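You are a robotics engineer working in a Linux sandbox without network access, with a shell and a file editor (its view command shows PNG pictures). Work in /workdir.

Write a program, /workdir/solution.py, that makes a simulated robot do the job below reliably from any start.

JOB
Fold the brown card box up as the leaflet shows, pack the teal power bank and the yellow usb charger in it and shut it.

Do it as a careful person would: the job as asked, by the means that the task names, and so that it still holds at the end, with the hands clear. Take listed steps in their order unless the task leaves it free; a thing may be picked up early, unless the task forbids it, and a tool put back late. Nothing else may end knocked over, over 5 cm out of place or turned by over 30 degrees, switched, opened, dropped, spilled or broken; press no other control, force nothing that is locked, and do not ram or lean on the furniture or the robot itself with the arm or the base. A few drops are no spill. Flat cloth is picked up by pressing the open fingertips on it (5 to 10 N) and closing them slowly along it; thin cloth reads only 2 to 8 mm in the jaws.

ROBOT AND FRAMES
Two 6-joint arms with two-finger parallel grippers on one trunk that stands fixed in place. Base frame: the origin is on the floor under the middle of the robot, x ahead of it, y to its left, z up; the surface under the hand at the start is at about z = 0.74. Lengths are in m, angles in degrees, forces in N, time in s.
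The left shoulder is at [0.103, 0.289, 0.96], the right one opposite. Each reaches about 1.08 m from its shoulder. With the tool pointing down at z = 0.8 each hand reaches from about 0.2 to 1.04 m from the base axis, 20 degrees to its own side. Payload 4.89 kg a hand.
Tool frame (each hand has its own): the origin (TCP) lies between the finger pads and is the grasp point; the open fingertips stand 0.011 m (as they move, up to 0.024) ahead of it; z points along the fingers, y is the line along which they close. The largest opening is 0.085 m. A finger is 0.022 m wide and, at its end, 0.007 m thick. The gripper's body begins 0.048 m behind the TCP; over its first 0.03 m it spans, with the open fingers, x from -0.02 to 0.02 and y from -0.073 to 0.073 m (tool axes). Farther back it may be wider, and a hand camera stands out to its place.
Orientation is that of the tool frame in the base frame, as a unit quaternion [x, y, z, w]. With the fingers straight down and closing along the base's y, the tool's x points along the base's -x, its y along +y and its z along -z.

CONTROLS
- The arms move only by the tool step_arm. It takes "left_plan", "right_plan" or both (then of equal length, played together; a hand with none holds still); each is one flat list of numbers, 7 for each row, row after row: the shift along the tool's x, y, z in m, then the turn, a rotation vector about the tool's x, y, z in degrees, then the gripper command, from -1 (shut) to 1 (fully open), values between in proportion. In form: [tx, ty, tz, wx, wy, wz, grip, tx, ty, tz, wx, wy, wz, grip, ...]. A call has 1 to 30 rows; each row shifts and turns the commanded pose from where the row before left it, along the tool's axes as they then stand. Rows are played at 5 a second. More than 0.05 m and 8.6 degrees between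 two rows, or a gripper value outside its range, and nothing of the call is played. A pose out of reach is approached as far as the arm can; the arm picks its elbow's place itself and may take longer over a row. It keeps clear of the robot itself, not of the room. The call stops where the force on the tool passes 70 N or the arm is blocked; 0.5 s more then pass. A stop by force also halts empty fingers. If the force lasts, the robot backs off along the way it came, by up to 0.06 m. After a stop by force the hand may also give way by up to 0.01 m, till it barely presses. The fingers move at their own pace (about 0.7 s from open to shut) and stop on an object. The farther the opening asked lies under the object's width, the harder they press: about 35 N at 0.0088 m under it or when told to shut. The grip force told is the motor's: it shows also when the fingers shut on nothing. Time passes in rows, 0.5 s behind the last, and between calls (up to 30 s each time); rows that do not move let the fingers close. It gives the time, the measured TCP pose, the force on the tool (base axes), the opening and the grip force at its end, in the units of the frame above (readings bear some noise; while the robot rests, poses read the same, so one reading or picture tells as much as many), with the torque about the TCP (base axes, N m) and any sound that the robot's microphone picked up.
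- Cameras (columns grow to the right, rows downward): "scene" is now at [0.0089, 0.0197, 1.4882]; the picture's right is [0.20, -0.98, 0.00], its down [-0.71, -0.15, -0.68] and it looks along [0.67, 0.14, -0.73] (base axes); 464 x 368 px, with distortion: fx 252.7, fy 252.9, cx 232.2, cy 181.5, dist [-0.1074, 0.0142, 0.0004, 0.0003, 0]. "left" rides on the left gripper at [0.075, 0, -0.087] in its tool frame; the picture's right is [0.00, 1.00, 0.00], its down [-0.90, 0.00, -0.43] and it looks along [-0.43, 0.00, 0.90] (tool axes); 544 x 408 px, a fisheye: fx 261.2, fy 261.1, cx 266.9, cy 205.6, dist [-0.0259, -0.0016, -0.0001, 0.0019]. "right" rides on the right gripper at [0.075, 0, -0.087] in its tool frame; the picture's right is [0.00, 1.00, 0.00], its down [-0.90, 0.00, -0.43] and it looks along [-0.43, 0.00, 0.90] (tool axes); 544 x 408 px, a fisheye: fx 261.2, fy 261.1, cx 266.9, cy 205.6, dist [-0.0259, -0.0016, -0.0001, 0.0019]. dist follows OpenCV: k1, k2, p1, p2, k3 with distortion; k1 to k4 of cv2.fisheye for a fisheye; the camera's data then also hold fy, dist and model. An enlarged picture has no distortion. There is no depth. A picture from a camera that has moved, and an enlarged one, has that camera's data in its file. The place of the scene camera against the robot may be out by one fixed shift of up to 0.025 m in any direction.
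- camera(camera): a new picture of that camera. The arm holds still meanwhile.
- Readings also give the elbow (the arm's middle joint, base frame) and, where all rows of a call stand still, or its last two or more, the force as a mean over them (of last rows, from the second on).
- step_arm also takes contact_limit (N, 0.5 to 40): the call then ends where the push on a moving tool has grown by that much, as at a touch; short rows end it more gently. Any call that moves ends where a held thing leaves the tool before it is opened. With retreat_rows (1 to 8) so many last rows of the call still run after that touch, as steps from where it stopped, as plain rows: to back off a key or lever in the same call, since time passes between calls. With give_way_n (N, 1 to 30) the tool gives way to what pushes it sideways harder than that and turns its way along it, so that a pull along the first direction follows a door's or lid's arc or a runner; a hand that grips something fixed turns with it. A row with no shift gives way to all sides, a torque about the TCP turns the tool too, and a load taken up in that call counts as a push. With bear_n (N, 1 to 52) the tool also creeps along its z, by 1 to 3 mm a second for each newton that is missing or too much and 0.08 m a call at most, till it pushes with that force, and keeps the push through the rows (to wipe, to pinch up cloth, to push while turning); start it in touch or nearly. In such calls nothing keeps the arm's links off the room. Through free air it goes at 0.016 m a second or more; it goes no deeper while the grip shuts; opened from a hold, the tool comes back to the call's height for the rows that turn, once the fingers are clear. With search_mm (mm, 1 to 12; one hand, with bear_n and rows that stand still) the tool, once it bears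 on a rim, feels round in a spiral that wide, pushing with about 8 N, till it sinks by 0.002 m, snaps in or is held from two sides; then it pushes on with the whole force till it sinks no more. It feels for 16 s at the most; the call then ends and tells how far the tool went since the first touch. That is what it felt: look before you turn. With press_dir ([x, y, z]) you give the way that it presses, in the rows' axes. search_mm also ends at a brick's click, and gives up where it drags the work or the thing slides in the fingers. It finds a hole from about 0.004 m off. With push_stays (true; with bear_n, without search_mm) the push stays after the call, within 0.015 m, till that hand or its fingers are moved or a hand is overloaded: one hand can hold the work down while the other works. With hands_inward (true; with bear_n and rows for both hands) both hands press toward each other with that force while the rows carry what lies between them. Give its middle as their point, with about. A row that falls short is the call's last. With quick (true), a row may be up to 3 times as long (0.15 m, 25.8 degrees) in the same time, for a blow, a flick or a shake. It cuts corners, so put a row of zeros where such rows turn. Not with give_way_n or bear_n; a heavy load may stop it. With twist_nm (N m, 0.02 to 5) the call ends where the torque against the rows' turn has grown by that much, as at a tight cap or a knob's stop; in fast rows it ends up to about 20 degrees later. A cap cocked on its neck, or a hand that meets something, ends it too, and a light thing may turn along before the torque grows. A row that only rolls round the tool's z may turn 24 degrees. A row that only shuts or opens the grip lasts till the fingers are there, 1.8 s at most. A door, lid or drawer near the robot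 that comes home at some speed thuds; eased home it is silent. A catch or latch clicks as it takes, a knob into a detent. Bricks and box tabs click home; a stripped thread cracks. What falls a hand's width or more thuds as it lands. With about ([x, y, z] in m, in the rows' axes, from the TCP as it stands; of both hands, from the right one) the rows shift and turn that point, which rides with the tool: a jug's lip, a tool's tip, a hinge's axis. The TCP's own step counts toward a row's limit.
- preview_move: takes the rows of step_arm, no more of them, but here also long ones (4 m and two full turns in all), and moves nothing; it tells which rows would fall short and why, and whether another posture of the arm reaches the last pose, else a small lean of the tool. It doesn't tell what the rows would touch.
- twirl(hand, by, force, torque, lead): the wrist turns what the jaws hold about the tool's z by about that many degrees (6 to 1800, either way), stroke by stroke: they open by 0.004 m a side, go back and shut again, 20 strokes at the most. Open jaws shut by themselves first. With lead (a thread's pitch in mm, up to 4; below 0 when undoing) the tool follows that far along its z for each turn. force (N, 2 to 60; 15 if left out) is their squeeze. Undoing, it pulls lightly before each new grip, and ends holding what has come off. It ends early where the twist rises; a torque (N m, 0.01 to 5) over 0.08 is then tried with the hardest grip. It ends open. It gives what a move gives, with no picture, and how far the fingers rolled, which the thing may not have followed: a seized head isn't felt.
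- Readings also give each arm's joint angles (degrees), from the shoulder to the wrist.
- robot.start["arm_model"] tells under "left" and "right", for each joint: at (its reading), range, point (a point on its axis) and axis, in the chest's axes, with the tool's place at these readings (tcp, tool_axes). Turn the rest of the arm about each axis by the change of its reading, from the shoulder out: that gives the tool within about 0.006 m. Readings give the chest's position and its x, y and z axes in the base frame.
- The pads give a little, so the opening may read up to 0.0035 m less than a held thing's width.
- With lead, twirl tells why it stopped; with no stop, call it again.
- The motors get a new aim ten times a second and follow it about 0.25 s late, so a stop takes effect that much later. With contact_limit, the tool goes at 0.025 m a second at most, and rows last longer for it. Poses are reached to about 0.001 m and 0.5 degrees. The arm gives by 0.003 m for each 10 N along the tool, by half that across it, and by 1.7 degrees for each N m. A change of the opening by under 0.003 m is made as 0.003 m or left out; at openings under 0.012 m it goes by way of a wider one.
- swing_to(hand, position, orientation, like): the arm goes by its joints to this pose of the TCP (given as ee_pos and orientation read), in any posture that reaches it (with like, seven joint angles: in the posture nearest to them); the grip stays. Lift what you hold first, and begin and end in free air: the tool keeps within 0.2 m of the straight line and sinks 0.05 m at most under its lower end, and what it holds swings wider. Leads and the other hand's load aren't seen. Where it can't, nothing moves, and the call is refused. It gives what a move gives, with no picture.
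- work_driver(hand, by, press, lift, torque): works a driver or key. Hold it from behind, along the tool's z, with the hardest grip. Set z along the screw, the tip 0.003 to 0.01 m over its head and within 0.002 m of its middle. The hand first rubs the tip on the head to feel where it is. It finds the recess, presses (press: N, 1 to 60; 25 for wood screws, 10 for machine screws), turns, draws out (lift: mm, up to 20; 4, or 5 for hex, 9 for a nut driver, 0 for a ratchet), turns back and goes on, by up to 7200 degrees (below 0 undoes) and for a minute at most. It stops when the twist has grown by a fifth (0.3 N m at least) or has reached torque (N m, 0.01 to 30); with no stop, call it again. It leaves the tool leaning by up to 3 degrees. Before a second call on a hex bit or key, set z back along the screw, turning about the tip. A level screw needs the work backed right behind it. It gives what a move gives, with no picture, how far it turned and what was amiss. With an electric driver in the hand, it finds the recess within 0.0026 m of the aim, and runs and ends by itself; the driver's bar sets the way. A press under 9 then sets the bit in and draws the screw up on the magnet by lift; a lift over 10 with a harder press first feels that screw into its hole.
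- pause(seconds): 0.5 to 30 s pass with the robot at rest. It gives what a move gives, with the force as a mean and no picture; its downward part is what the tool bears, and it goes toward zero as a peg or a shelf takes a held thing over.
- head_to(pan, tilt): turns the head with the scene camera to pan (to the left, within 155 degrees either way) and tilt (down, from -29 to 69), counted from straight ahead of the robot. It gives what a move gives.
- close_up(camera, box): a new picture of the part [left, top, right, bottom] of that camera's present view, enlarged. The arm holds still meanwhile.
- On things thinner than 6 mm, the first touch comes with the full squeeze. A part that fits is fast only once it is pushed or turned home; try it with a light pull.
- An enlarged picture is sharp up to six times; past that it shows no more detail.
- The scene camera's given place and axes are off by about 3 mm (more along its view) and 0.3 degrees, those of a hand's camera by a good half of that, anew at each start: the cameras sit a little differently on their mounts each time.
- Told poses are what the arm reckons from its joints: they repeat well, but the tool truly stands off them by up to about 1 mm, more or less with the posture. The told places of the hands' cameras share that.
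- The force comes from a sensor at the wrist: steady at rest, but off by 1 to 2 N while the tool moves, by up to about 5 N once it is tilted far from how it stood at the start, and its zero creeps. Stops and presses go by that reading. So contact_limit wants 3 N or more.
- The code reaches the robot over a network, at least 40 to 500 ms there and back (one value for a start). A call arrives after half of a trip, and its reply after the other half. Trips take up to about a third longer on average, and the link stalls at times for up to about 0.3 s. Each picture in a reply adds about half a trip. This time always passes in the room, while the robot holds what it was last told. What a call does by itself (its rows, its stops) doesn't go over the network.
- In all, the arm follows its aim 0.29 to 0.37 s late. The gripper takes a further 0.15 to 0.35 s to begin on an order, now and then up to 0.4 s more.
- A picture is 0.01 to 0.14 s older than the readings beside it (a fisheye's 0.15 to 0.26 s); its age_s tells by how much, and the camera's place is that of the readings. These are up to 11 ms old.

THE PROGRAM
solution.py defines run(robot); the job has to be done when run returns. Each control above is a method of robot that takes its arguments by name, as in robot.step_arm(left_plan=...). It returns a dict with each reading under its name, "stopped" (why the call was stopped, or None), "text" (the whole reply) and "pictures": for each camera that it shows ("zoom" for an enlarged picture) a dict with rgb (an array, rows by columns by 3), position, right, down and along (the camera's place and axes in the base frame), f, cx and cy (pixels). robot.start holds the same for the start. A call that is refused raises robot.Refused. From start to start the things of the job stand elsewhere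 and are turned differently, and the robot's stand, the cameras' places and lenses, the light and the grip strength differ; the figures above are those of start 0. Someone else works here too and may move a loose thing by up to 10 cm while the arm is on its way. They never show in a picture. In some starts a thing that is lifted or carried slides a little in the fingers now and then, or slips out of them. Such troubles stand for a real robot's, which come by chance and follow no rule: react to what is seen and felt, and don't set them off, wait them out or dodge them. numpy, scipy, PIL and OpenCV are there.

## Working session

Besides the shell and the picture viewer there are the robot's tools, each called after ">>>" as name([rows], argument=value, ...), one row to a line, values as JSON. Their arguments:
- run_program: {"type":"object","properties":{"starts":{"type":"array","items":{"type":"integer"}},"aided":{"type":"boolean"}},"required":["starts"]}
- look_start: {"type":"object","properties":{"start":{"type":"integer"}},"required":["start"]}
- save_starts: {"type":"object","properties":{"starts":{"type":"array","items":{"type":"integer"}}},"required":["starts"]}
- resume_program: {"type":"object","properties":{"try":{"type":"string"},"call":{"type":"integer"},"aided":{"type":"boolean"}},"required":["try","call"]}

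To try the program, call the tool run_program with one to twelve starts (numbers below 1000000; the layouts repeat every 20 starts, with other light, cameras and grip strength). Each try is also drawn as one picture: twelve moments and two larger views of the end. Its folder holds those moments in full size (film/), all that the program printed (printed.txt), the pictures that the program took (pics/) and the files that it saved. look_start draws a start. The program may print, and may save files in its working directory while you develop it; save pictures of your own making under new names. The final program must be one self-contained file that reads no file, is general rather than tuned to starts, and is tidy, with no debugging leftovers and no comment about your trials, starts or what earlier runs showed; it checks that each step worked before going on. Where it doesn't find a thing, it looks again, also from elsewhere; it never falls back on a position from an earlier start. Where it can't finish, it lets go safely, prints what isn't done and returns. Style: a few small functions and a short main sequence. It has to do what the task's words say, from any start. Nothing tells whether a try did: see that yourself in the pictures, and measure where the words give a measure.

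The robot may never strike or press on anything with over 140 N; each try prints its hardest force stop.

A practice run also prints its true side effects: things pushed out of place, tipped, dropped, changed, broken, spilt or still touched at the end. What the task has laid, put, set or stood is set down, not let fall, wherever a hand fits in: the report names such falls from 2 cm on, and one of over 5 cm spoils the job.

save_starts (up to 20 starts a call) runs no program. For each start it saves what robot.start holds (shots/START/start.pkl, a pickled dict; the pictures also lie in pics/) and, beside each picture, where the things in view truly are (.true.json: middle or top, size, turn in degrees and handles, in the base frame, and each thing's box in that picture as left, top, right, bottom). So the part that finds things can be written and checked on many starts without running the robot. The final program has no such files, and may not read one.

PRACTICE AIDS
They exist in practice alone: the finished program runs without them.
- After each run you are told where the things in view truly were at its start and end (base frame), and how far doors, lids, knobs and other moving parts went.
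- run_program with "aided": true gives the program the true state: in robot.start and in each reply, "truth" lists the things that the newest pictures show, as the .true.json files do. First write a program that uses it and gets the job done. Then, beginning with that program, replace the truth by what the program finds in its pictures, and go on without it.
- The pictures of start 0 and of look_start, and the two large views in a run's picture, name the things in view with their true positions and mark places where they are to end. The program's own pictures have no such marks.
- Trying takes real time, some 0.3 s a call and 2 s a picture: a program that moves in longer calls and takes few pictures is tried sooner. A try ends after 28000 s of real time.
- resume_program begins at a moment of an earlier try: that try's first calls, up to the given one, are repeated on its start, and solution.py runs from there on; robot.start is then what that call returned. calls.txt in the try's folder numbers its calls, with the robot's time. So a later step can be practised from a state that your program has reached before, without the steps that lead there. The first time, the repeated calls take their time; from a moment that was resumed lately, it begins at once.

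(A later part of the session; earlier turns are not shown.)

```bash
cd /workdir; ls; ls runs | tail -5
```

```text
__pycache__
devcv.py
e1.py
e10.py
e11.py
e12.py
e13.py
e14.py
e15.py
e15_ok.py
e16.py
e17.py
e18.py
e2.py
e3.py
e4.py
e5.py
e6.py
e7.py
e8.py
e9.py
geo.py
lib.py
mk
pics
runs
sheet.py
shots
solution.py
start0
steps.py
steps_v1.py
steps_v2.py
020_start2
021_start2
022_start2
023_start2
024_start2
```

```bash
cd /workdir; cat lib.py; echo ------; cat steps.py; echo -----; cat e17.py; echo -----; cat e18.py; cat mk
```

```text
import re, numpy as np, cv2
from scipy.spatial.transform import Rotation as Rot
np.set_printoptions(precision=1, suppress=True, linewidth=200)
HANDS=("left","right"); SIDE={"left":1,"right":-1}; UP=np.array([0,0,1.]); TABLE=740.
def print(*a): open("log.txt","a").write(" ".join(map(str,a))+"\n")
def unit(v):
    v=np.asarray(v,float); return v/np.linalg.norm(v)
def sin(a): return np.sin(np.radians(a))
def cos(a): return np.cos(np.radians(a))
def tipz(w): return -33.6+np.sqrt(57.5**2-(w/2-5.7)**2)
def attitude(hand,lean,az):
    """lean: horizontal vector (deg) toward which the hand's top leans; az: camera bearing, 0 toward the robot, 90 to the arm's own side"""
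    x=np.array([-cos(az),SIDE[hand]*sin(az),0]); R=np.column_stack([x,np.cross(-UP,x),-UP])
    return Rot.from_rotvec([-lean[1],lean[0],0],degrees=True).as_matrix()@R
def bearing(hand,d):
    return (np.degrees(np.arctan2(SIDE[hand]*d[1],-d[0]))+135)%360-135
def key(hand,p,lean,cam,w=0,pt=(0,0,0)):
    """[tip xyz, lean xy, az, w]; tool point pt (from the middle of the fingertips' end) at p"""
    az=cam if np.isscalar(cam) else bearing(hand,cam)
    return np.r_[np.asarray(p)-attitude(hand,lean,az)@np.array(pt,float),lean[:2],az,w]
def tcp(hand,k):
    R=attitude(hand,k[3:5],k[5]); return k[:3]-R[:,2]*tipz(k[6]),R
class Rig:
    def __init__(s,robot):
        s.robot=robot; s.cmd={}; s.k={}; s.things={}; s.n=0
        s.take(robot.start)
        if "left_ee_pos" not in robot.start: s.call("pause",seconds=0.5)
        for h in HANDS: s.sync(h,s.read[h+"_grip_width"]*1000)
    def take(s,r):
        s.last=r
        if "left_ee_pos" in r: s.read=r
        for t in r.get("truth") or []: s.things[t["name"].replace("brown card box ","")]=t
        return r
    def call(s,name,**k):
        s.n+=1
        return s.take(getattr(s.robot,name)(**k))
    def pose(s,h): return np.array(s.read[h+"_ee_pos"])*1000,Rot.from_quat(s.read[h+"_orientation"]).as_matrix()
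    def force(s,h): return np.array(s.read[h+"_wrist_force"])
    def width(s,h): return s.read[h+"_grip_width"]*1000
    def sync(s,h,w):
        p,R=s.cmd[h]=s.pose(h); z=-R[:,2]; n=np.hypot(z[0],z[1]); lean=z[:2]/max(n,1e-9)*np.degrees(np.arctan2(n,z[2]))
        x=Rot.from_rotvec([lean[1],-lean[0],0],degrees=True).apply(R[:,0])
        s.k[h]=np.r_[p+R[:,2]*tipz(w),lean,bearing(h,x),w]
    def path(s,h,keys,v,a):
        k0=s.k[h]; out=[]
        for k in keys:
            d=k-k0; n=int(max(1,np.ceil(np.linalg.norm(d[:3])/v),np.ceil((np.hypot(d[3],d[4])+abs(d[5]))/a),np.ceil(abs(d[6])/25)))
            out+=[k0+d*i/n for i in range(1,n+1)]; k0=k
        return out
    def move(s,plans,v=35,a=8,**opt):
        paths={h:s.path(h,ks,v,a) for h,ks in plans.items()}
        n=max(len(p) for p in paths.values()); i=0
        while i<n:
            args={}
            for h,path in paths.items():
                p0,R0=s.cmd[h]; rows=[]
                for k in (path+[path[-1]]*(n-len(path)))[i:i+30]:
                    p,R=tcp(h,k)
                    rows+=[*(R0.T@(p-p0)/1000),*Rot.from_matrix(R0.T@R).as_rotvec(degrees=True),np.clip(k[6]/42.5-1,-1,1)]
                    p0,R0=p,R
                args[h+"_plan"]=[round(float(x),6) for x in rows]; s.cmd[h]=(p0,R0); s.k[h]=k
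            r=s.call("step_arm",**args,**opt)
            extra=[l for l in r["text"].split("\n") if not l.startswith(("time_s","left_","right_","left joints","right joints","chest","head pan","stops so far"))]
            if extra and "contact_limit" not in opt: print(f"  [{s.n}]",extra)
            if r["stopped"]:
                for h in paths: s.sync(h,s.k[h][6])
                if "held thing left" not in r["stopped"]: break
                i+=int(re.search(r"row (\d+)",r["text"]).group(1))-1
            else: i+=30
        return r
    def go(s,h,*keys,**opt): return s.move({h:keys},**opt)
    def alt(s,h,d=(0,0,0),w=None,z=None):
        k=s.k[h].copy(); k[:3]+=d
        if w is not None: k[6]=w
        if z is not None: k[2]=TABLE+z
        return k
    def true_box(s):
        T={t["name"].replace("brown card box ",""):t for t in s.last.get("truth") or []}; T={**s.things,**T}
        b=T["brown card box"]; c=np.array(b["centre"][:2])*1000
        return Box(c,b["yaw"])
    def show(s,tag="",cam=None):
        if cam: s.call("camera",camera=cam)
        T={t["name"].replace("brown card box ",""):t for t in s.last.get("truth") or []}
        b=T.get("brown card box",{}); old=getattr(s,"old",{}); s.old={**old,**{k:t["now"] for k,t in T.items() if "now" in t}}
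        T={k:t for k,t in T.items() if "now" in t and abs(t["now"]-old.get(k,0))>0.9}
        s.old={**old,**{k:t["now"] for k,t in T.items()}}
        print(f"[{s.n}] {tag}:",*[round(x*1000) for x in b.get("centre",[])[:2]],b.get("yaw"),b.get("tilt") or "","|"," ".join(f"{''.join(w[0] for w in k.split())}={t['now']:.0f}" for k,t in sorted(T.items())),"|",*[",".join(f"{x:.0f}" for x in s.force(h)) for h in HANDS])
    def zoom(s,p,r=45):
        q=getattr(s,"sc",None)
        if q is None: q=s.sc=s.call("camera",camera="scene")["pictures"]["scene"]
        d=np.asarray(p)/1000-np.array(q["position"]); z=d@q["along"]; u=q["cx"]+q["f"]*(d@q["right"])/z; v=q["cy"]+q["f"]*(d@q["down"])/z
        s.call("close_up",camera="scene",box=[int(u-r),int(v-r),int(u+r),int(v+r)])
class Box:
    """u toward the robot, v toward the lid"""
    def __init__(s,c,yaw):
        s.c=np.array([c[0],c[1],TABLE]); s.yaw=yaw; x=np.array([cos(yaw),sin(yaw),0]); s.V=np.cross(UP,x)
        s.U=x if x[0]<0 else -x
        s.fh,s.lh=HANDS if s.V[1]<0 else HANDS[::-1]
    def D(s,u,v,z=0): return u*s.U+v*s.V+z*UP
    def P(s,u,v,z): return s.c+s.D(u,v,z)
    def local(s,p): d=p-s.c; return np.array([d@s.U,d@s.V,d[2]])
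def above(k,z=110):
    k=k.copy(); k[2]=TABLE+z; return k
def travel(g,goals,z=110,near=12):
    """up, over and down to `near` mm above the goals"""
    g.move({h:[above(g.k[h],max(z,g.k[h][2]-TABLE)),above(k,max(z,k[2]-TABLE+near)),k+[0,0,near,0,0,0,0]] for h,k in goals.items()})
def rest_key(h): return key(h,[450,SIDE[h]*330,TABLE+180],[0,0],0,0)
------
def hold_key(b,h,u,v,z=3,lean=35):
    d=b.V*(1 if h==b.lh else -1)
    return key(h,b.P(u,v,z),d*lean,d,0,(11,0,0))
def press(g,h,f):
    k=g.k[h].copy(); k[2]-=12+f/2.6; g.go(h,k,v=5)
def flap_key(h,hinge,out,L,a,lean,cam,reach,w=0):
    """finger behind a flap (hinge point, flat direction out, length L) standing at angle a"""
    d=out*cos(a)+UP*sin(a); n=-out*sin(a)+UP*cos(a); ax=out*sin(lean)+UP*cos(lean)
    p=hinge+L*d-1.5*n-reach*(ax if a<90-lean else d)
    return key(h,p,out*lean,out*cam,w,(-11*cam,0,0))
def fold_side(g,b,top=131,dwell=12):
    H,W=b.lh,b.fh
    arc=lambda a: flap_key(W,b.P(96.5,-15,1.5),b.U,44.5,a,np.interp(a,[65,110],[25,12]),-1,np.interp(a,[0,65],[24,14]))
    k0=arc(0)+np.r_[b.U*20,0,0,0,0]
    travel(g,{H:hold_key(b,H,0,25),W:above(k0,10)})
    press(g,H,20); g.show("held","scene")
    g.go(W,k0,v=10)
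    g.go(W,*[arc(a) for a in np.linspace(0,top,28)],v=8); g.show("over")
    g.call("pause",seconds=dwell); g.show("dwelt")
    g.go(W,*[arc(a) for a in np.linspace(top,60,8)],v=10); g.show("side")
    g.move({h:[g.alt(h,z=110)] for h in HANDS})
def turn_box(g,b,target,h,v=0,u=96.5,pivot=50):
    """grip the wall at u and slide the box to target"""
    turn=(target.yaw-b.yaw+180)%360-180
    best=None
    for t in ({turn,turn-np.sign(turn)*360} if abs(turn)>150 else {turn}):
        for c in (1,-1):
            a0=bearing(h,b.V*c); a1=a0-SIDE[h]*t
            cost=max(abs(a0-45),abs(a1-45))
            if best is None or cost<best[0]: best=(cost,t,a0)
    _,turn,a0=best
    k=key(h,b.P(u+6*np.sign(u),v,17),[0,0],a0,40)
    travel(g,{h:k,[o for o in HANDS if o!=h][0]:rest_key([o for o in HANDS if o!=h][0])},near=35)
    g.go(h,k,v=15); k=key(h,b.P(u,v,17),[0,0],a0,0); g.go(h,k,k,k,k); g.show(f"gripped {g.width(h):.1f}")
    p0,p1=b.P(0,pivot,0),target.P(0,pivot,0); arm=k[:3]-p0
    ks=[]
    for f in np.linspace(0,1,int(abs(turn)/6)+4)[1:]:
        ks.append(key(h,p0+(p1-p0)*f+Rot.from_rotvec(UP*turn*f,degrees=True).apply(arm),[0,0],a0-SIDE[h]*turn*f,0))
    g.go(h,*ks,v=15); g.show("turned")
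    g.go(h,g.alt(h,w=45),g.alt(h,w=45),g.alt(h,w=45),g.alt(h,w=45,z=110)); g.show("released","scene")
def fold_ear(g,b,side,end,wall=79,top=160,dwell=8):
    """side: +1 near; end: -1 front, +1 back"""
    W=b.fh if end<0 else b.lh
    ax=b.D(side*cos(wall),0,sin(wall)); n=b.D(-side*sin(wall),0,cos(wall)); out=b.V*end
    root=b.P(side*96.5,end*60.7,1.5)+13*ax
    lean=b.U*side*(90-wall); az=bearing(W,out); R=attitude(W,lean,az)
    def arc(e):
        d=out*cos(e)+n*sin(e); m=out*sin(e)-n*cos(e)
        half=np.abs(R.T@m)[:2]@[12,12.5]
        return key(W,root+33*d+(1.5+half)*m,lean,az)
    travel(g,{W:arc(-25)},near=50); g.go(W,arc(-25),v=15)
    g.go(W,*[arc(e) for e in np.linspace(-15,top,24)],v=10); g.show("ear over")
    g.call("pause",seconds=dwell)
    g.go(W,*[arc(e) for e in np.linspace(top,75,8)],v=10)
    g.go(W,g.alt(W,ax*50),g.alt(W,ax*50,z=110)); g.show("ear")
def raise_front(g,b,u=70):
    H,W=b.lh,b.fh
    arc=lambda a: flap_key(W,b.P(u,-64.1,1.5),-b.V,95.5,a,np.interp(a,[30,80],[35,15]),1,np.interp(a,[0,30,80],[14,20,30]))
    k0=arc(0)+np.r_[-b.V*20,0,0,0,0]
    travel(g,{W:above(k0,10)})
    g.go(W,k0,v=10); g.show("under")
    for r in ((0,30),(35,60),(65,80),(82,92)):
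        g.go(W,*[arc(a) for a in np.linspace(*r,7)],v=10); g.show(f"front {r}")
    g.call("pause",seconds=5)
    g.go(W,*[arc(a) for a in np.linspace(90,35,8)],v=12); g.show("front")
    g.go(W,g.alt(W,-b.V*25))
def jaw_key(b,h,outer,inner,u=0):
    """pad tips at two points (inward from the front hinge, up)"""
    d=np.subtract(inner,outer); m=np.add(inner,outer)/2
    return key(h,b.P(u,m[0]-64.1,m[1]),-b.V*np.degrees(np.arctan2(d[1],d[0])),b.U,np.hypot(*d))
def crease_top(g,b):
    W=b.fh; at=lambda v,z: key(W,b.P(0,v-64.1,z),-b.V*15,b.U)
    g.go(W,g.alt(W,z=100),at(-90,100),at(-85,55))
    arc=lambda f,r=39: at(r*sin(f)-6*cos(f),46.5-3.5+r*cos(f)+6*sin(f))
    g.go(W,at(-45,72),*[arc(f) for f in np.linspace(-5,96,14)],v=6); g.show("creasing")
    g.call("pause",seconds=8)
    g.go(W,*[arc(f) for f in (85,70,50)],at(-30,80),at(-60,80),v=10); g.show("creased")
def roll_front(g,b):
    W=b.fh
    g.go(W,jaw_key(b,W,(-75,30),(-42,63)),v=20)
    for o,i in (((-25,30),(8,63)),((-3,28),(36,62)),((-3,16),(40,48)),((-3,14),(41,38)),((-3,12),(38,29)),((-2,12),(30,22)),((-2,13),(23,18)),((-2,17),(17,19))):
        k=jaw_key(b,W,o,i); g.go(W,k,k,k,v=4,a=4); g.show(f"{i} {g.width(W):.1f}")
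    k=jaw_key(b,W,(-1.5,21),(10,21)); k[6]=0; g.go(W,k,k,k,k,k); g.show(f"shut {g.width(W):.1f}"); assert g.width(W)<11
    g.go(W,*[g.alt(W,w=25)]*3,g.alt(W,w=25,z=62),*[g.alt(W,w=0,z=62)]*3)
    g.go(W,key(W,b.P(0,-60.6,54),[0,0],b.U),key(W,b.P(0,-60.6,41),[0,0],b.U),v=3); g.show("pressed"); g.go(W,g.alt(W,z=70))
def grip_wall(g,b,h,side,v,lean,cam):
    at=lambda u,w: key(h,b.P(side*u,v,17),lean,cam,w)
    travel(g,{h:at(103,40)},near=40)
    g.go(h,at(103,40),v=15); k=at(96.5,0); g.go(h,at(100,20),k,k,k,k); g.show(f"gripped {g.width(h):.1f}")
def slide(g,b,target,h,turn=None,pivot=50):
    if turn is None: turn=(target.yaw-b.yaw+180)%360-180
    k=g.k[h]; p0,p1=b.P(0,pivot,0),target.P(0,pivot,0); ks=[]
    for f in np.linspace(0,1,int(abs(turn)/6)+4)[1:]:
        R=Rot.from_rotvec(UP*turn*f,degrees=True)
        ks.append(np.r_[p0+(p1-p0)*f+R.apply(k[:3]-p0),R.apply([k[3],k[4],0])[:2],k[5]-SIDE[h]*turn*f,k[6]])
    g.go(h,*ks,v=15)
def release(g,h,w=45):
    g.go(h,*[g.alt(h,w=w)]*3,g.alt(h,w=w,z=110))
def sweep(g,W,hinge,out,L,cam,lean,top,dwell,tag,reach=20):
    arc=lambda a: flap_key(W,hinge,out,L,a,np.interp(a,[50,100,150],[lean,12,3]),cam,np.interp(a,[0,65,120],[reach,12,7]))
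    k0=arc(0)+np.r_[out*20,0,0,0,0]
    travel(g,{W:above(k0,0)}); r=g.go(W,k0,arc(0)+np.r_[out*4,0,0,0,0],v=5,contact_limit=12); assert not r['stopped'],r['text']
    g.go(W,*[arc(a) for a in np.linspace(0,top,28)],v=8); g.show(tag+" over")
    g.call("pause",seconds=dwell)
    g.go(W,*[arc(a) for a in np.linspace(top,75,8)],g.alt(W,out*45,z=110),v=12); g.show(tag)
def hold(g,b,h,u,v,f=18,lean=28):
    travel(g,{h:hold_key(b,h,u,v,lean=lean)}); press(g,h,f)
def grip_front(g,b,h,az):
    at=lambda w: key(h,b.P(0,-60.6,20),[0,0],az,w)
    travel(g,{h:at(35)},near=40); g.go(h,at(35),v=15); g.go(h,*[at(0)]*5); g.show(f"gripped {g.width(h):.1f}")
def rest(g,h): g.go(h,g.alt(h,z=150),rest_key(h))
def raise_back(g,b,u=72):
    W=b.lh
    arc=lambda a: flap_key(W,b.P(u,64.1,1.5),b.V,164.5,a,np.interp(a,[30,80],[35,20]),1,np.interp(a,[0,30,80],[14,22,25]))
    k0=arc(0)+np.r_[b.V*20,0,0,0,0]
    travel(g,{W:above(k0,0)}); r=g.go(W,k0,arc(0)+np.r_[b.V*4,0,0,0,0],v=5,contact_limit=12); assert not r['stopped'],r['text']
    g.go(W,*[arc(a) for a in np.linspace(0,95,28)],v=12); g.show(f"back")
    g.call("pause",seconds=8)
    g.go(W,*[arc(a) for a in np.linspace(90,40,8)],v=15); g.go(W,g.alt(W,b.V*30)); g.show("back","scene")
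def pack(g,b,h,name,width,u,v,along):
    g.show("","scene"); t=g.things[name]; c=np.array(t["centre"])*1000; d=np.array([cos(t["yaw"]),sin(t["yaw"]),0])
    a0,a1=min(((bearing(h,d*i),bearing(h,along*j)) for i in (1,-1) for j in (1,-1)),key=lambda p:max(abs(p[0]-45),abs(p[1]-45))+abs(p[0]-p[1])/4)
    at=lambda w: key(h,[c[0],c[1],TABLE+5],[0,0],a0,w)
    travel(g,{h:at(75)},z=190,near=40); g.go(h,at(75),v=15); g.go(h,at(width+6),*[at(width-10)]*4); print(g.width(h))
    k=key(h,b.P(u,v,8.5),[0,0],a1,width-10)
    travel(g,{h:k},z=190,near=45); g.go(h,k,v=8); g.show("placed")
    g.go(h,*[g.alt(h,w=width+7)]*4,g.alt(h,w=width+7,z=190)); rest(g,h)
def shut(g,b,r=40):
    H,W=b.fh,b.lh
    k=key(H,b.P(0,-60.5+4,48+3),-b.V*45,b.U)
    travel(g,{H:k}); press(g,H,18); g.show("held")
    at=lambda v,z,lean=15: key(W,b.P(0,v+64.1,z),b.V*lean,b.U)
    g.go(W,g.alt(W,z=200),at(190,200),at(150,80,40),v=25)
    g.go(W,*[at(125*cos(a)+7*sin(a),125*sin(a)-7*cos(a)-2,np.interp(a,[45,90],[45,30])) for a in np.linspace(42,90,8)],v=12); g.show("upright")
    arc=lambda f,r=r: at(-r*sin(f)+6*cos(f),43+r*cos(f)+6*sin(f),np.interp(f,[0,60],[30,15]))
    g.go(W,*[arc(f,np.interp(f,[0,20,42],[80,80,r])) for f in np.linspace(0,42,10)],v=8); g.show("42")
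    tuck=lambda v,z: key(H,b.P(0,v,z),-b.V*50,-b.V,0,(-11,0,0))
    g.go(H,g.alt(H,UP*15),g.alt(H,-b.V*70+UP*25),tuck(-110,75))
    for f in (50,57,63):
        g.go(W,arc(f),v=4); g.show(f"phi {f}")
    for v,z,f in ((-75,80,63),(-65,74,63),(-56,70,63),(-49,69,64),(-48.5,64,68),(-50,59,72),(-51,58,76),(-52,58,80)):
        g.move({H:[tuck(v,z)],W:[arc(f)]},v=4); g.show(f"tuck {v} {z} {f}")
        if f in(64,80): g.zoom(b.P(0,0,50))
    g.go(H,g.alt(H,-b.V*40),v=10); g.show("out")
    for f in (86,92,98):
        g.go(W,arc(f),v=4); g.show(f"phi {f}")
    g.zoom(b.P(0,0,50)); g.call("pause",seconds=10)
    g.go(W,arc(70),v=2); g.go(W,g.alt(W,z=200)); g.show("free","scene"); g.call("pause",seconds=30); g.show("later"); g.zoom(b.P(0,0,50))
-----
XE=430
def drag(g,t):
    for i in range(3):
        b=g.true_box()
        if np.linalg.norm(b.c-t.c)<5 and abs((b.yaw-t.yaw+180)%360-180)<2.5: break
        pts={b.fh:-90,b.lh:240}
        travel(g,{h:hold_key(b,h,0,v,lean=20) for h,v in pts.items()},z=30)
        g.move({h:[g.alt(h,(0,0,-17))] for h in HANDS},v=5)
        g.move({h:[hold_key(t,h,0,v,-2,lean=20)] for h,v in pts.items()},v=8); g.show("dragged")
def run(robot):
    g=Rig(robot); b=g.true_box()
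    drag(g,Box([XE+112,50*np.sign(-b.V[1])],180*round(b.yaw/180)))
    b=g.true_box(); fold_side(g,b,134)
    b=g.true_box(); turn_box(g,b,Box([XE+114,-50*np.sign(-b.V[1])],180*round(b.yaw/180)+180),b.fh)
    b=g.true_box(); fold_side(g,b,134)
    b=g.true_box(); hold(g,b,b.lh,0,45,15)
    for s in (1,-1): fold_ear(g,b,s,-1,top=148)
    grip_wall(g,b,b.fh,1,0,[0,0],b.V*-1); release(g,b.fh); rest(g,b.fh)
    grip_wall(g,b,b.lh,-1,20,b.V*25,b.V); slide(g,b,Box([XE+42,b.c[1]],b.yaw),b.lh); g.go(b.lh,g.alt(b.lh,(0,0,-4)),v=2); g.show("slid","scene")
    b=g.true_box(); raise_front(g,b); b=g.true_box(); crease_top(g,b); roll_front(g,b)
    release(g,b.lh); grip_front(g,b,b.fh,b.U); t=Box([XE+100,b.c[1]],b.yaw); slide(g,b,t,b.fh); b=t
    for s in (1,-1): fold_ear(g,b,s,1,wall=90,top=165,dwell=10)
    release(g,b.fh,35); b=g.true_box(); g.go(b.lh,g.alt(b.lh,b.V*200))
    hold(g,b,b.fh,0,150); g.show("held","scene")
    sweep(g,b.lh,b.P(92,184,1.5),b.U,36,-1,25,168,12,"wing"); rest(g,b.lh)
    grip_front(g,b,b.fh,b.U); slide(g,b,Box([XE+100,-b.c[1]],b.yaw+180),b.fh,turn=-180*SIDE[b.fh],pivot=80); release(g,b.fh,35); rest(g,b.fh); g.show("turned","scene"); b=g.true_box()
    hold(g,b,b.fh,0,150); g.show("held","scene")
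    sweep(g,b.lh,b.P(92,184,1.5),b.U,36,-1,25,168,12,"wing"); rest(g,b.lh)
    grip_front(g,b,b.fh,b.U); slide(g,b,Box([XE+42,b.c[1]],b.yaw),b.fh); release(g,b.fh,35); b=g.true_box()
    hold(g,b,b.fh,-10,160); g.show("held","scene")
    sweep(g,b.lh,b.P(67,227.1,1.5),b.V,36.5,1,35,125,5,"flap",14)
    grip_front(g,b,b.fh,b.U); g.go(b.fh,g.alt(b.fh,(0,0,-3))); raise_back(g,b)
    t=Box([XE+130,b.c[1]],b.yaw); slide(g,b,t,b.fh); release(g,b.fh,35); rest(g,b.fh); rest(g,b.lh); g.show("open","scene"); b=g.true_box()
    pack(g,b,"left","teal power bank",44,-30,0,b.U); pack(g,b,"right","yellow usb charger",33,56,0,b.V)
    g.show("packed","scene"); g.zoom(b.P(0,0,50)); print("SHUT at",g.n)
    shut(g,g.true_box())
-----
XE=430
def run(robot):
    g=Rig(robot); g.show('','scene'); b=g.true_box(); g.k[b.lh][6]=0; roll_front(g,b)
    release(g,b.lh); grip_front(g,b,b.fh,b.U); t=Box([XE+100,b.c[1]],b.yaw); slide(g,b,t,b.fh); b=t
    for s in (1,-1): fold_ear(g,b,s,1,wall=90,top=165,dwell=10)
    release(g,b.fh,35); b=g.true_box(); g.go(b.lh,g.alt(b.lh,b.V*200))
    hold(g,b,b.fh,0,150); g.show("held","scene")
    sweep(g,b.lh,b.P(92,184,1.5),b.U,36,-1,25,168,12,"wing"); rest(g,b.lh)
    grip_front(g,b,b.fh,b.U); slide(g,b,Box([XE+100,-b.c[1]],b.yaw+180),b.fh,turn=-180*SIDE[b.fh],pivot=80); release(g,b.fh,35); rest(g,b.fh); g.show("turned","scene"); b=g.true_box()
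    hold(g,b,b.fh,0,150); g.show("held","scene")
    sweep(g,b.lh,b.P(92,184,1.5),b.U,36,-1,25,168,12,"wing"); rest(g,b.lh)
    grip_front(g,b,b.fh,b.U); slide(g,b,Box([XE+42,b.c[1]],b.yaw),b.fh); release(g,b.fh,35); b=g.true_box()
    hold(g,b,b.fh,-10,160); g.show("held","scene")
    sweep(g,b.lh,b.P(67,227.1,1.5),b.V,36.5,1,35,125,5,"flap",14)
    grip_front(g,b,b.fh,b.U); g.go(b.fh,g.alt(b.fh,(0,0,-3))); raise_back(g,b)
    t=Box([XE+130,b.c[1]],b.yaw); slide(g,b,t,b.fh); release(g,b.fh,35); rest(g,b.fh); rest(g,b.lh); g.show("open","scene"); b=g.true_box()
    pack(g,b,"left","teal power bank",44,-30,0,b.U); pack(g,b,"right","yellow usb charger",33,56,0,b.V)
    g.show("packed","scene"); g.zoom(b.P(0,0,50)); print("SHUT at",g.n)
    shut(g,g.true_box())
#!/bin/bash
cat lib.py steps.py "$@" > solution.py; python3 -m py_compile solution.py
```

```bash
cd /workdir; ls runs/024_start2; cat runs/024_start2/log.txt; cat runs/024_start2/printed.txt | tail; cat steps_v1.py | sed -n '/def crease_top/,/def grip_wall/p'; cat runs/019_start2/printed.txt | tail -40 | cut -c1-260
```

```text
calls.txt
film
film.png
log.txt
pics
printed.txt
solution.py
[1] : 472 -49 0.0  | fw=52 iw=6 lfe=84 ls=78 rfe=87 rs=90 wt=46 | -0,1,6 0,1,-2
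[3] (8, 63) 47.3: 472 -48 0.0  | fw=77 lfe=86 rfe=89 wt=53 | -1,-0,6 0,-1,-1
[4] (36, 62) 50.5: 472 -48 0.0  | fw=90 iw=8 lfe=104 ls=80 rfe=90 wt=59 | 0,-2,6 -1,-1,-2
[5] (40, 48) 53.5: 472 -48 0.0  | iw=12 lfe=107 ls=87 wt=77 | -0,0,5 -2,0,2
[6] (41, 38) 51.2: 472 -48 0.0  | iw=14 lfe=104 ls=92 wt=89 | -1,0,6 2,-0,3
[7] (38, 29) 46.0: 472 -48 0.0  | iw=27 lfe=102 wt=84 | 0,0,5 -1,4,12
[8] (30, 22) 34.5: 472 -49 0.0  | fw=88 iw=39 lfe=90 ls=90 wt=97 | -1,-1,5 0,3,3
  [9] ['stopped in row 4 (right hand): the held thing left the tool; the commanded pose is now the measured one']
[10] (23, 18) 26.5: 472 -50 0.0  | iw=50 | -0,-1,0 -0,3,4
[11] (17, 19) 20.8: 472 -51 1.0  | iw=61 | -1,-2,1 1,2,-2
[12] shut 20.5: 472 -52 1.0 1 | iw=63 | -1,-4,2 0,4,-3
  File "<frozen runpy>", line 88, in _run_code
  File "solution.py", line 258, in run
    g=Rig(robot); g.show('','scene'); b=g.true_box(); g.k[b.lh][6]=0; roll_front(g,b)
                                                                      ~~~~~~~~~~^^^^^
  File "solution.py", line 190, in roll_front
    k=jaw_key(b,W,(-1.5,21),(10,21)); k[6]=0; g.go(W,k,k,k,k,k); g.show(f"shut {g.width(W):.1f}"); assert g.width(W)<11
                                                                                                          ^^^^^^^^^^^^^
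AssertionError
def crease_top(g,b):
    W=b.fh; at=lambda v,z: key(W,b.P(0,v-64.1,z),-b.V*15,b.U)
    g.go(W,g.alt(W,z=100),at(-90,100),at(-85,55))
    g.go(W,at(-45,72),at(-9,82),v=8); g.show("upright")
    arc=lambda f,r=38: at(r*sin(f)-6*cos(f),46.5-3.5+r*cos(f)+6*sin(f))
    for f in (20,40,60,80,95,110,125):
        g.go(W,arc(f-7),arc(f),v=4); g.show(f"phi {f}")
    g.call("pause",seconds=6); g.zoom(b.P(0,-64,30))
    g.go(W,*[arc(f) for f in (110,90,70,50)],at(-30,80),at(-60,80),v=8); g.show("creased")
def roll_front(g,b):
    W=b.fh
    g.go(W,jaw_key(b,W,(-75,30),(-42,63)),v=20)
    for o,i in (((-25,30),(8,63)),((-2,28),(33,61)),((-2,16),(35,48)),((-2,14),(37,40)),((-2,13),(35,32)),((-2,12),(30,24)),((-2,11),(24,19)),((-2,11),(17,15)),((-2,11),(12,11))):
        k=jaw_key(b,W,o,i); g.go(W,k,k,k,v=4,a=4); g.show(f"{i} {g.width(W):.1f}")
        if i[1] in (48,24): g.zoom(b.P(0,-64,30))
    k=jaw_key(b,W,(-1.5,11),(8.4,11)); k[6]=0; g.go(W,k,k,k,k,k); g.show(f"shut {g.width(W):.1f}")
    release(g,W,30); g.show("rolled","scene"); g.zoom(b.P(0,-64,30))
def grip_wall(g,b,h,side,v,lean,cam):
[1] : [0.481, -0.048, 0.742] 0.0  | fw=47 iw=1 lfe=91 ls=70 rfe=89 rs=90 wt=1 | F [-0.1  1.7  7.5] [-0.2  0.4 -1.2]
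[3] upright: [0.481, -0.048, 0.742] 0.0  | fw=88 iw=3 lfe=91 ls=70 rfe=90 rs=90 wt=4 | F [-0.7 -0.9  7. ] [ 0.5 -1.1 -1.6]
[4] phi 20: [0.48, -0.047, 0.742] -1.0  | fw=91 iw=10 lfe=94 ls=70 rfe=96 rs=90 wt=12 | F [-1.   0.4  7.4] [-0.5 -3.9 -0.8]
[5] phi 40: [0.48, -0.046, 0.742] -1.0  | fw=92 iw=13 lfe=98 ls=70 rfe=112 rs=90 wt=23 | F [-0.6  1.7  7.2] [-1.1 -5.2  0.3]
[6] phi 60: [0.48, -0.045, 0.742] -1.0  | fw=92 iw=12 lfe=107 ls=71 rfe=112 rs=90 wt=43 | F [-0.9  2.   7.6] [-0.8 -3.5  1.6]
[7] phi 80: [0.48, -0.045, 0.741] -1.0  | fw=92 iw=12 lfe=117 ls=79 rfe=112 rs=90 wt=64 | F [-0.2  2.8  6.1] [ 0.1 -5.   4.7]
[8] phi 95: [0.48, -0.045, 0.741] -1.0  | fw=92 iw=11 lfe=121 ls=90 rfe=112 rs=90 wt=82 | F [-0.2  2.8  5.8] [-0.2 -3.2  6. ]
[9] phi 110: [0.48, -0.045, 0.741] -1.0  | fw=92 iw=13 lfe=122 ls=92 rfe=112 rs=90 wt=83 | F [-1.   2.5  5.8] [-5.2 -3.6 25. ]
[10] phi 125: [0.48, -0.045, 0.741] -1.0  | fw=92 iw=14 lfe=121 ls=92 rfe=112 rs=91 wt=83 | F [-0.2  2.3  4.6] [-8.4  3.3 47.3]
[14] creased: [0.481, -0.048, 0.742] 0.0  | fw=53 iw=5 lfe=91 ls=76 rfe=89 rs=90 wt=47 | F [-0.1  1.2  6.2] [ 0.2  0.7 -1.7]
[16] (8, 63) 46.5: [0.481, -0.048, 0.742] 0.0  | fw=80 iw=5 lfe=91 ls=76 rfe=89 rs=90 wt=55 | F [-0.5  0.   6.7] [-0.7 -1.2 -1.1]
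[17] (33, 61) 46.7: [0.48, -0.047, 0.742] 0.0  | fw=91 iw=7 lfe=108 ls=79 rfe=90 rs=90 wt=62 | F [-0.1  1.7  5.7] [ 0.5 -1.8 -0.5]
[18] (35, 48) 50.5: [0.48, -0.047, 0.741] 0.0  | fw=90 iw=10 lfe=112 ls=86 rfe=90 rs=90 wt=78 | F [-0.4  0.8  5.7] [1.  0.7 1.7]
[20] (37, 40) 48.0: [0.48, -0.047, 0.741] 0.0  | fw=91 iw=12 lfe=112 ls=92 rfe=90 rs=90 wt=87 | F [0.1 1.5 5.6] [-1.7 -2.2  6.5]
[21] (35, 32) 43.5: [0.48, -0.047, 0.741] 0.0  | fw=91 iw=16 lfe=111 ls=92 rfe=91 rs=90 wt=85 | F [0.5 1.5 5. ] [-4.8  1.  22. ]
  [22] ['stopped in row 4 (right hand): the held thing left the tool; the commanded pose is now the measured one']
[22] (30, 24) 36.5: [0.48, -0.048, 0.742] 0.0  | fw=91 iw=54 lfe=106 ls=92 rfe=95 rs=90 wt=64 | F [-0.9 -0.3  1.9] [ 0.9 -1.2  1.8]
  [24] ['stopped in row 6 (right hand): the held thing left the tool; the commanded pose is now the measured one']
[24] (24, 19) 26.5: [0.48, -0.048, 0.742] 0.0  | fw=87 iw=75 lfe=89 ls=89 rfe=89 rs=90 wt=77 | F [-1.2 -1.5  0.1] [0.6 1.3 1.6]
[25] (17, 15) 18.0: [0.48, -0.048, 0.742] 0.0  | fw=88 iw=85 lfe=90 ls=89 rfe=90 rs=90 wt=81 | F [-0.4 -0.7  0.3] [-0.4  0.  -0.5]
[26] (12, 11) 17.5: [0.48, -0.05, 0.742] 1.0  | fw=89 iw=86 lfe=90 ls=88 rfe=90 rs=90 wt=81 | F [-0.1 -3.9  0.3] [-0.6  3.8  6.6]
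[27] shut 9.2: [0.48, -0.048, 0.742] 0.0  | fw=90 iw=109 lfe=90 ls=88 rfe=90 rs=90 wt=72 | F [ 0.6 -0.4  0.1] [ 0.3 -0.3  3. ]
[29] rolled: [0.48, -0.048, 0.742] 0.0  | fw=90 iw=106 lfe=90 ls=88 rfe=90 rs=90 wt=72 | F [-0.4 -0.2  0.5] [ 0.6  0.2 -0.9]
```

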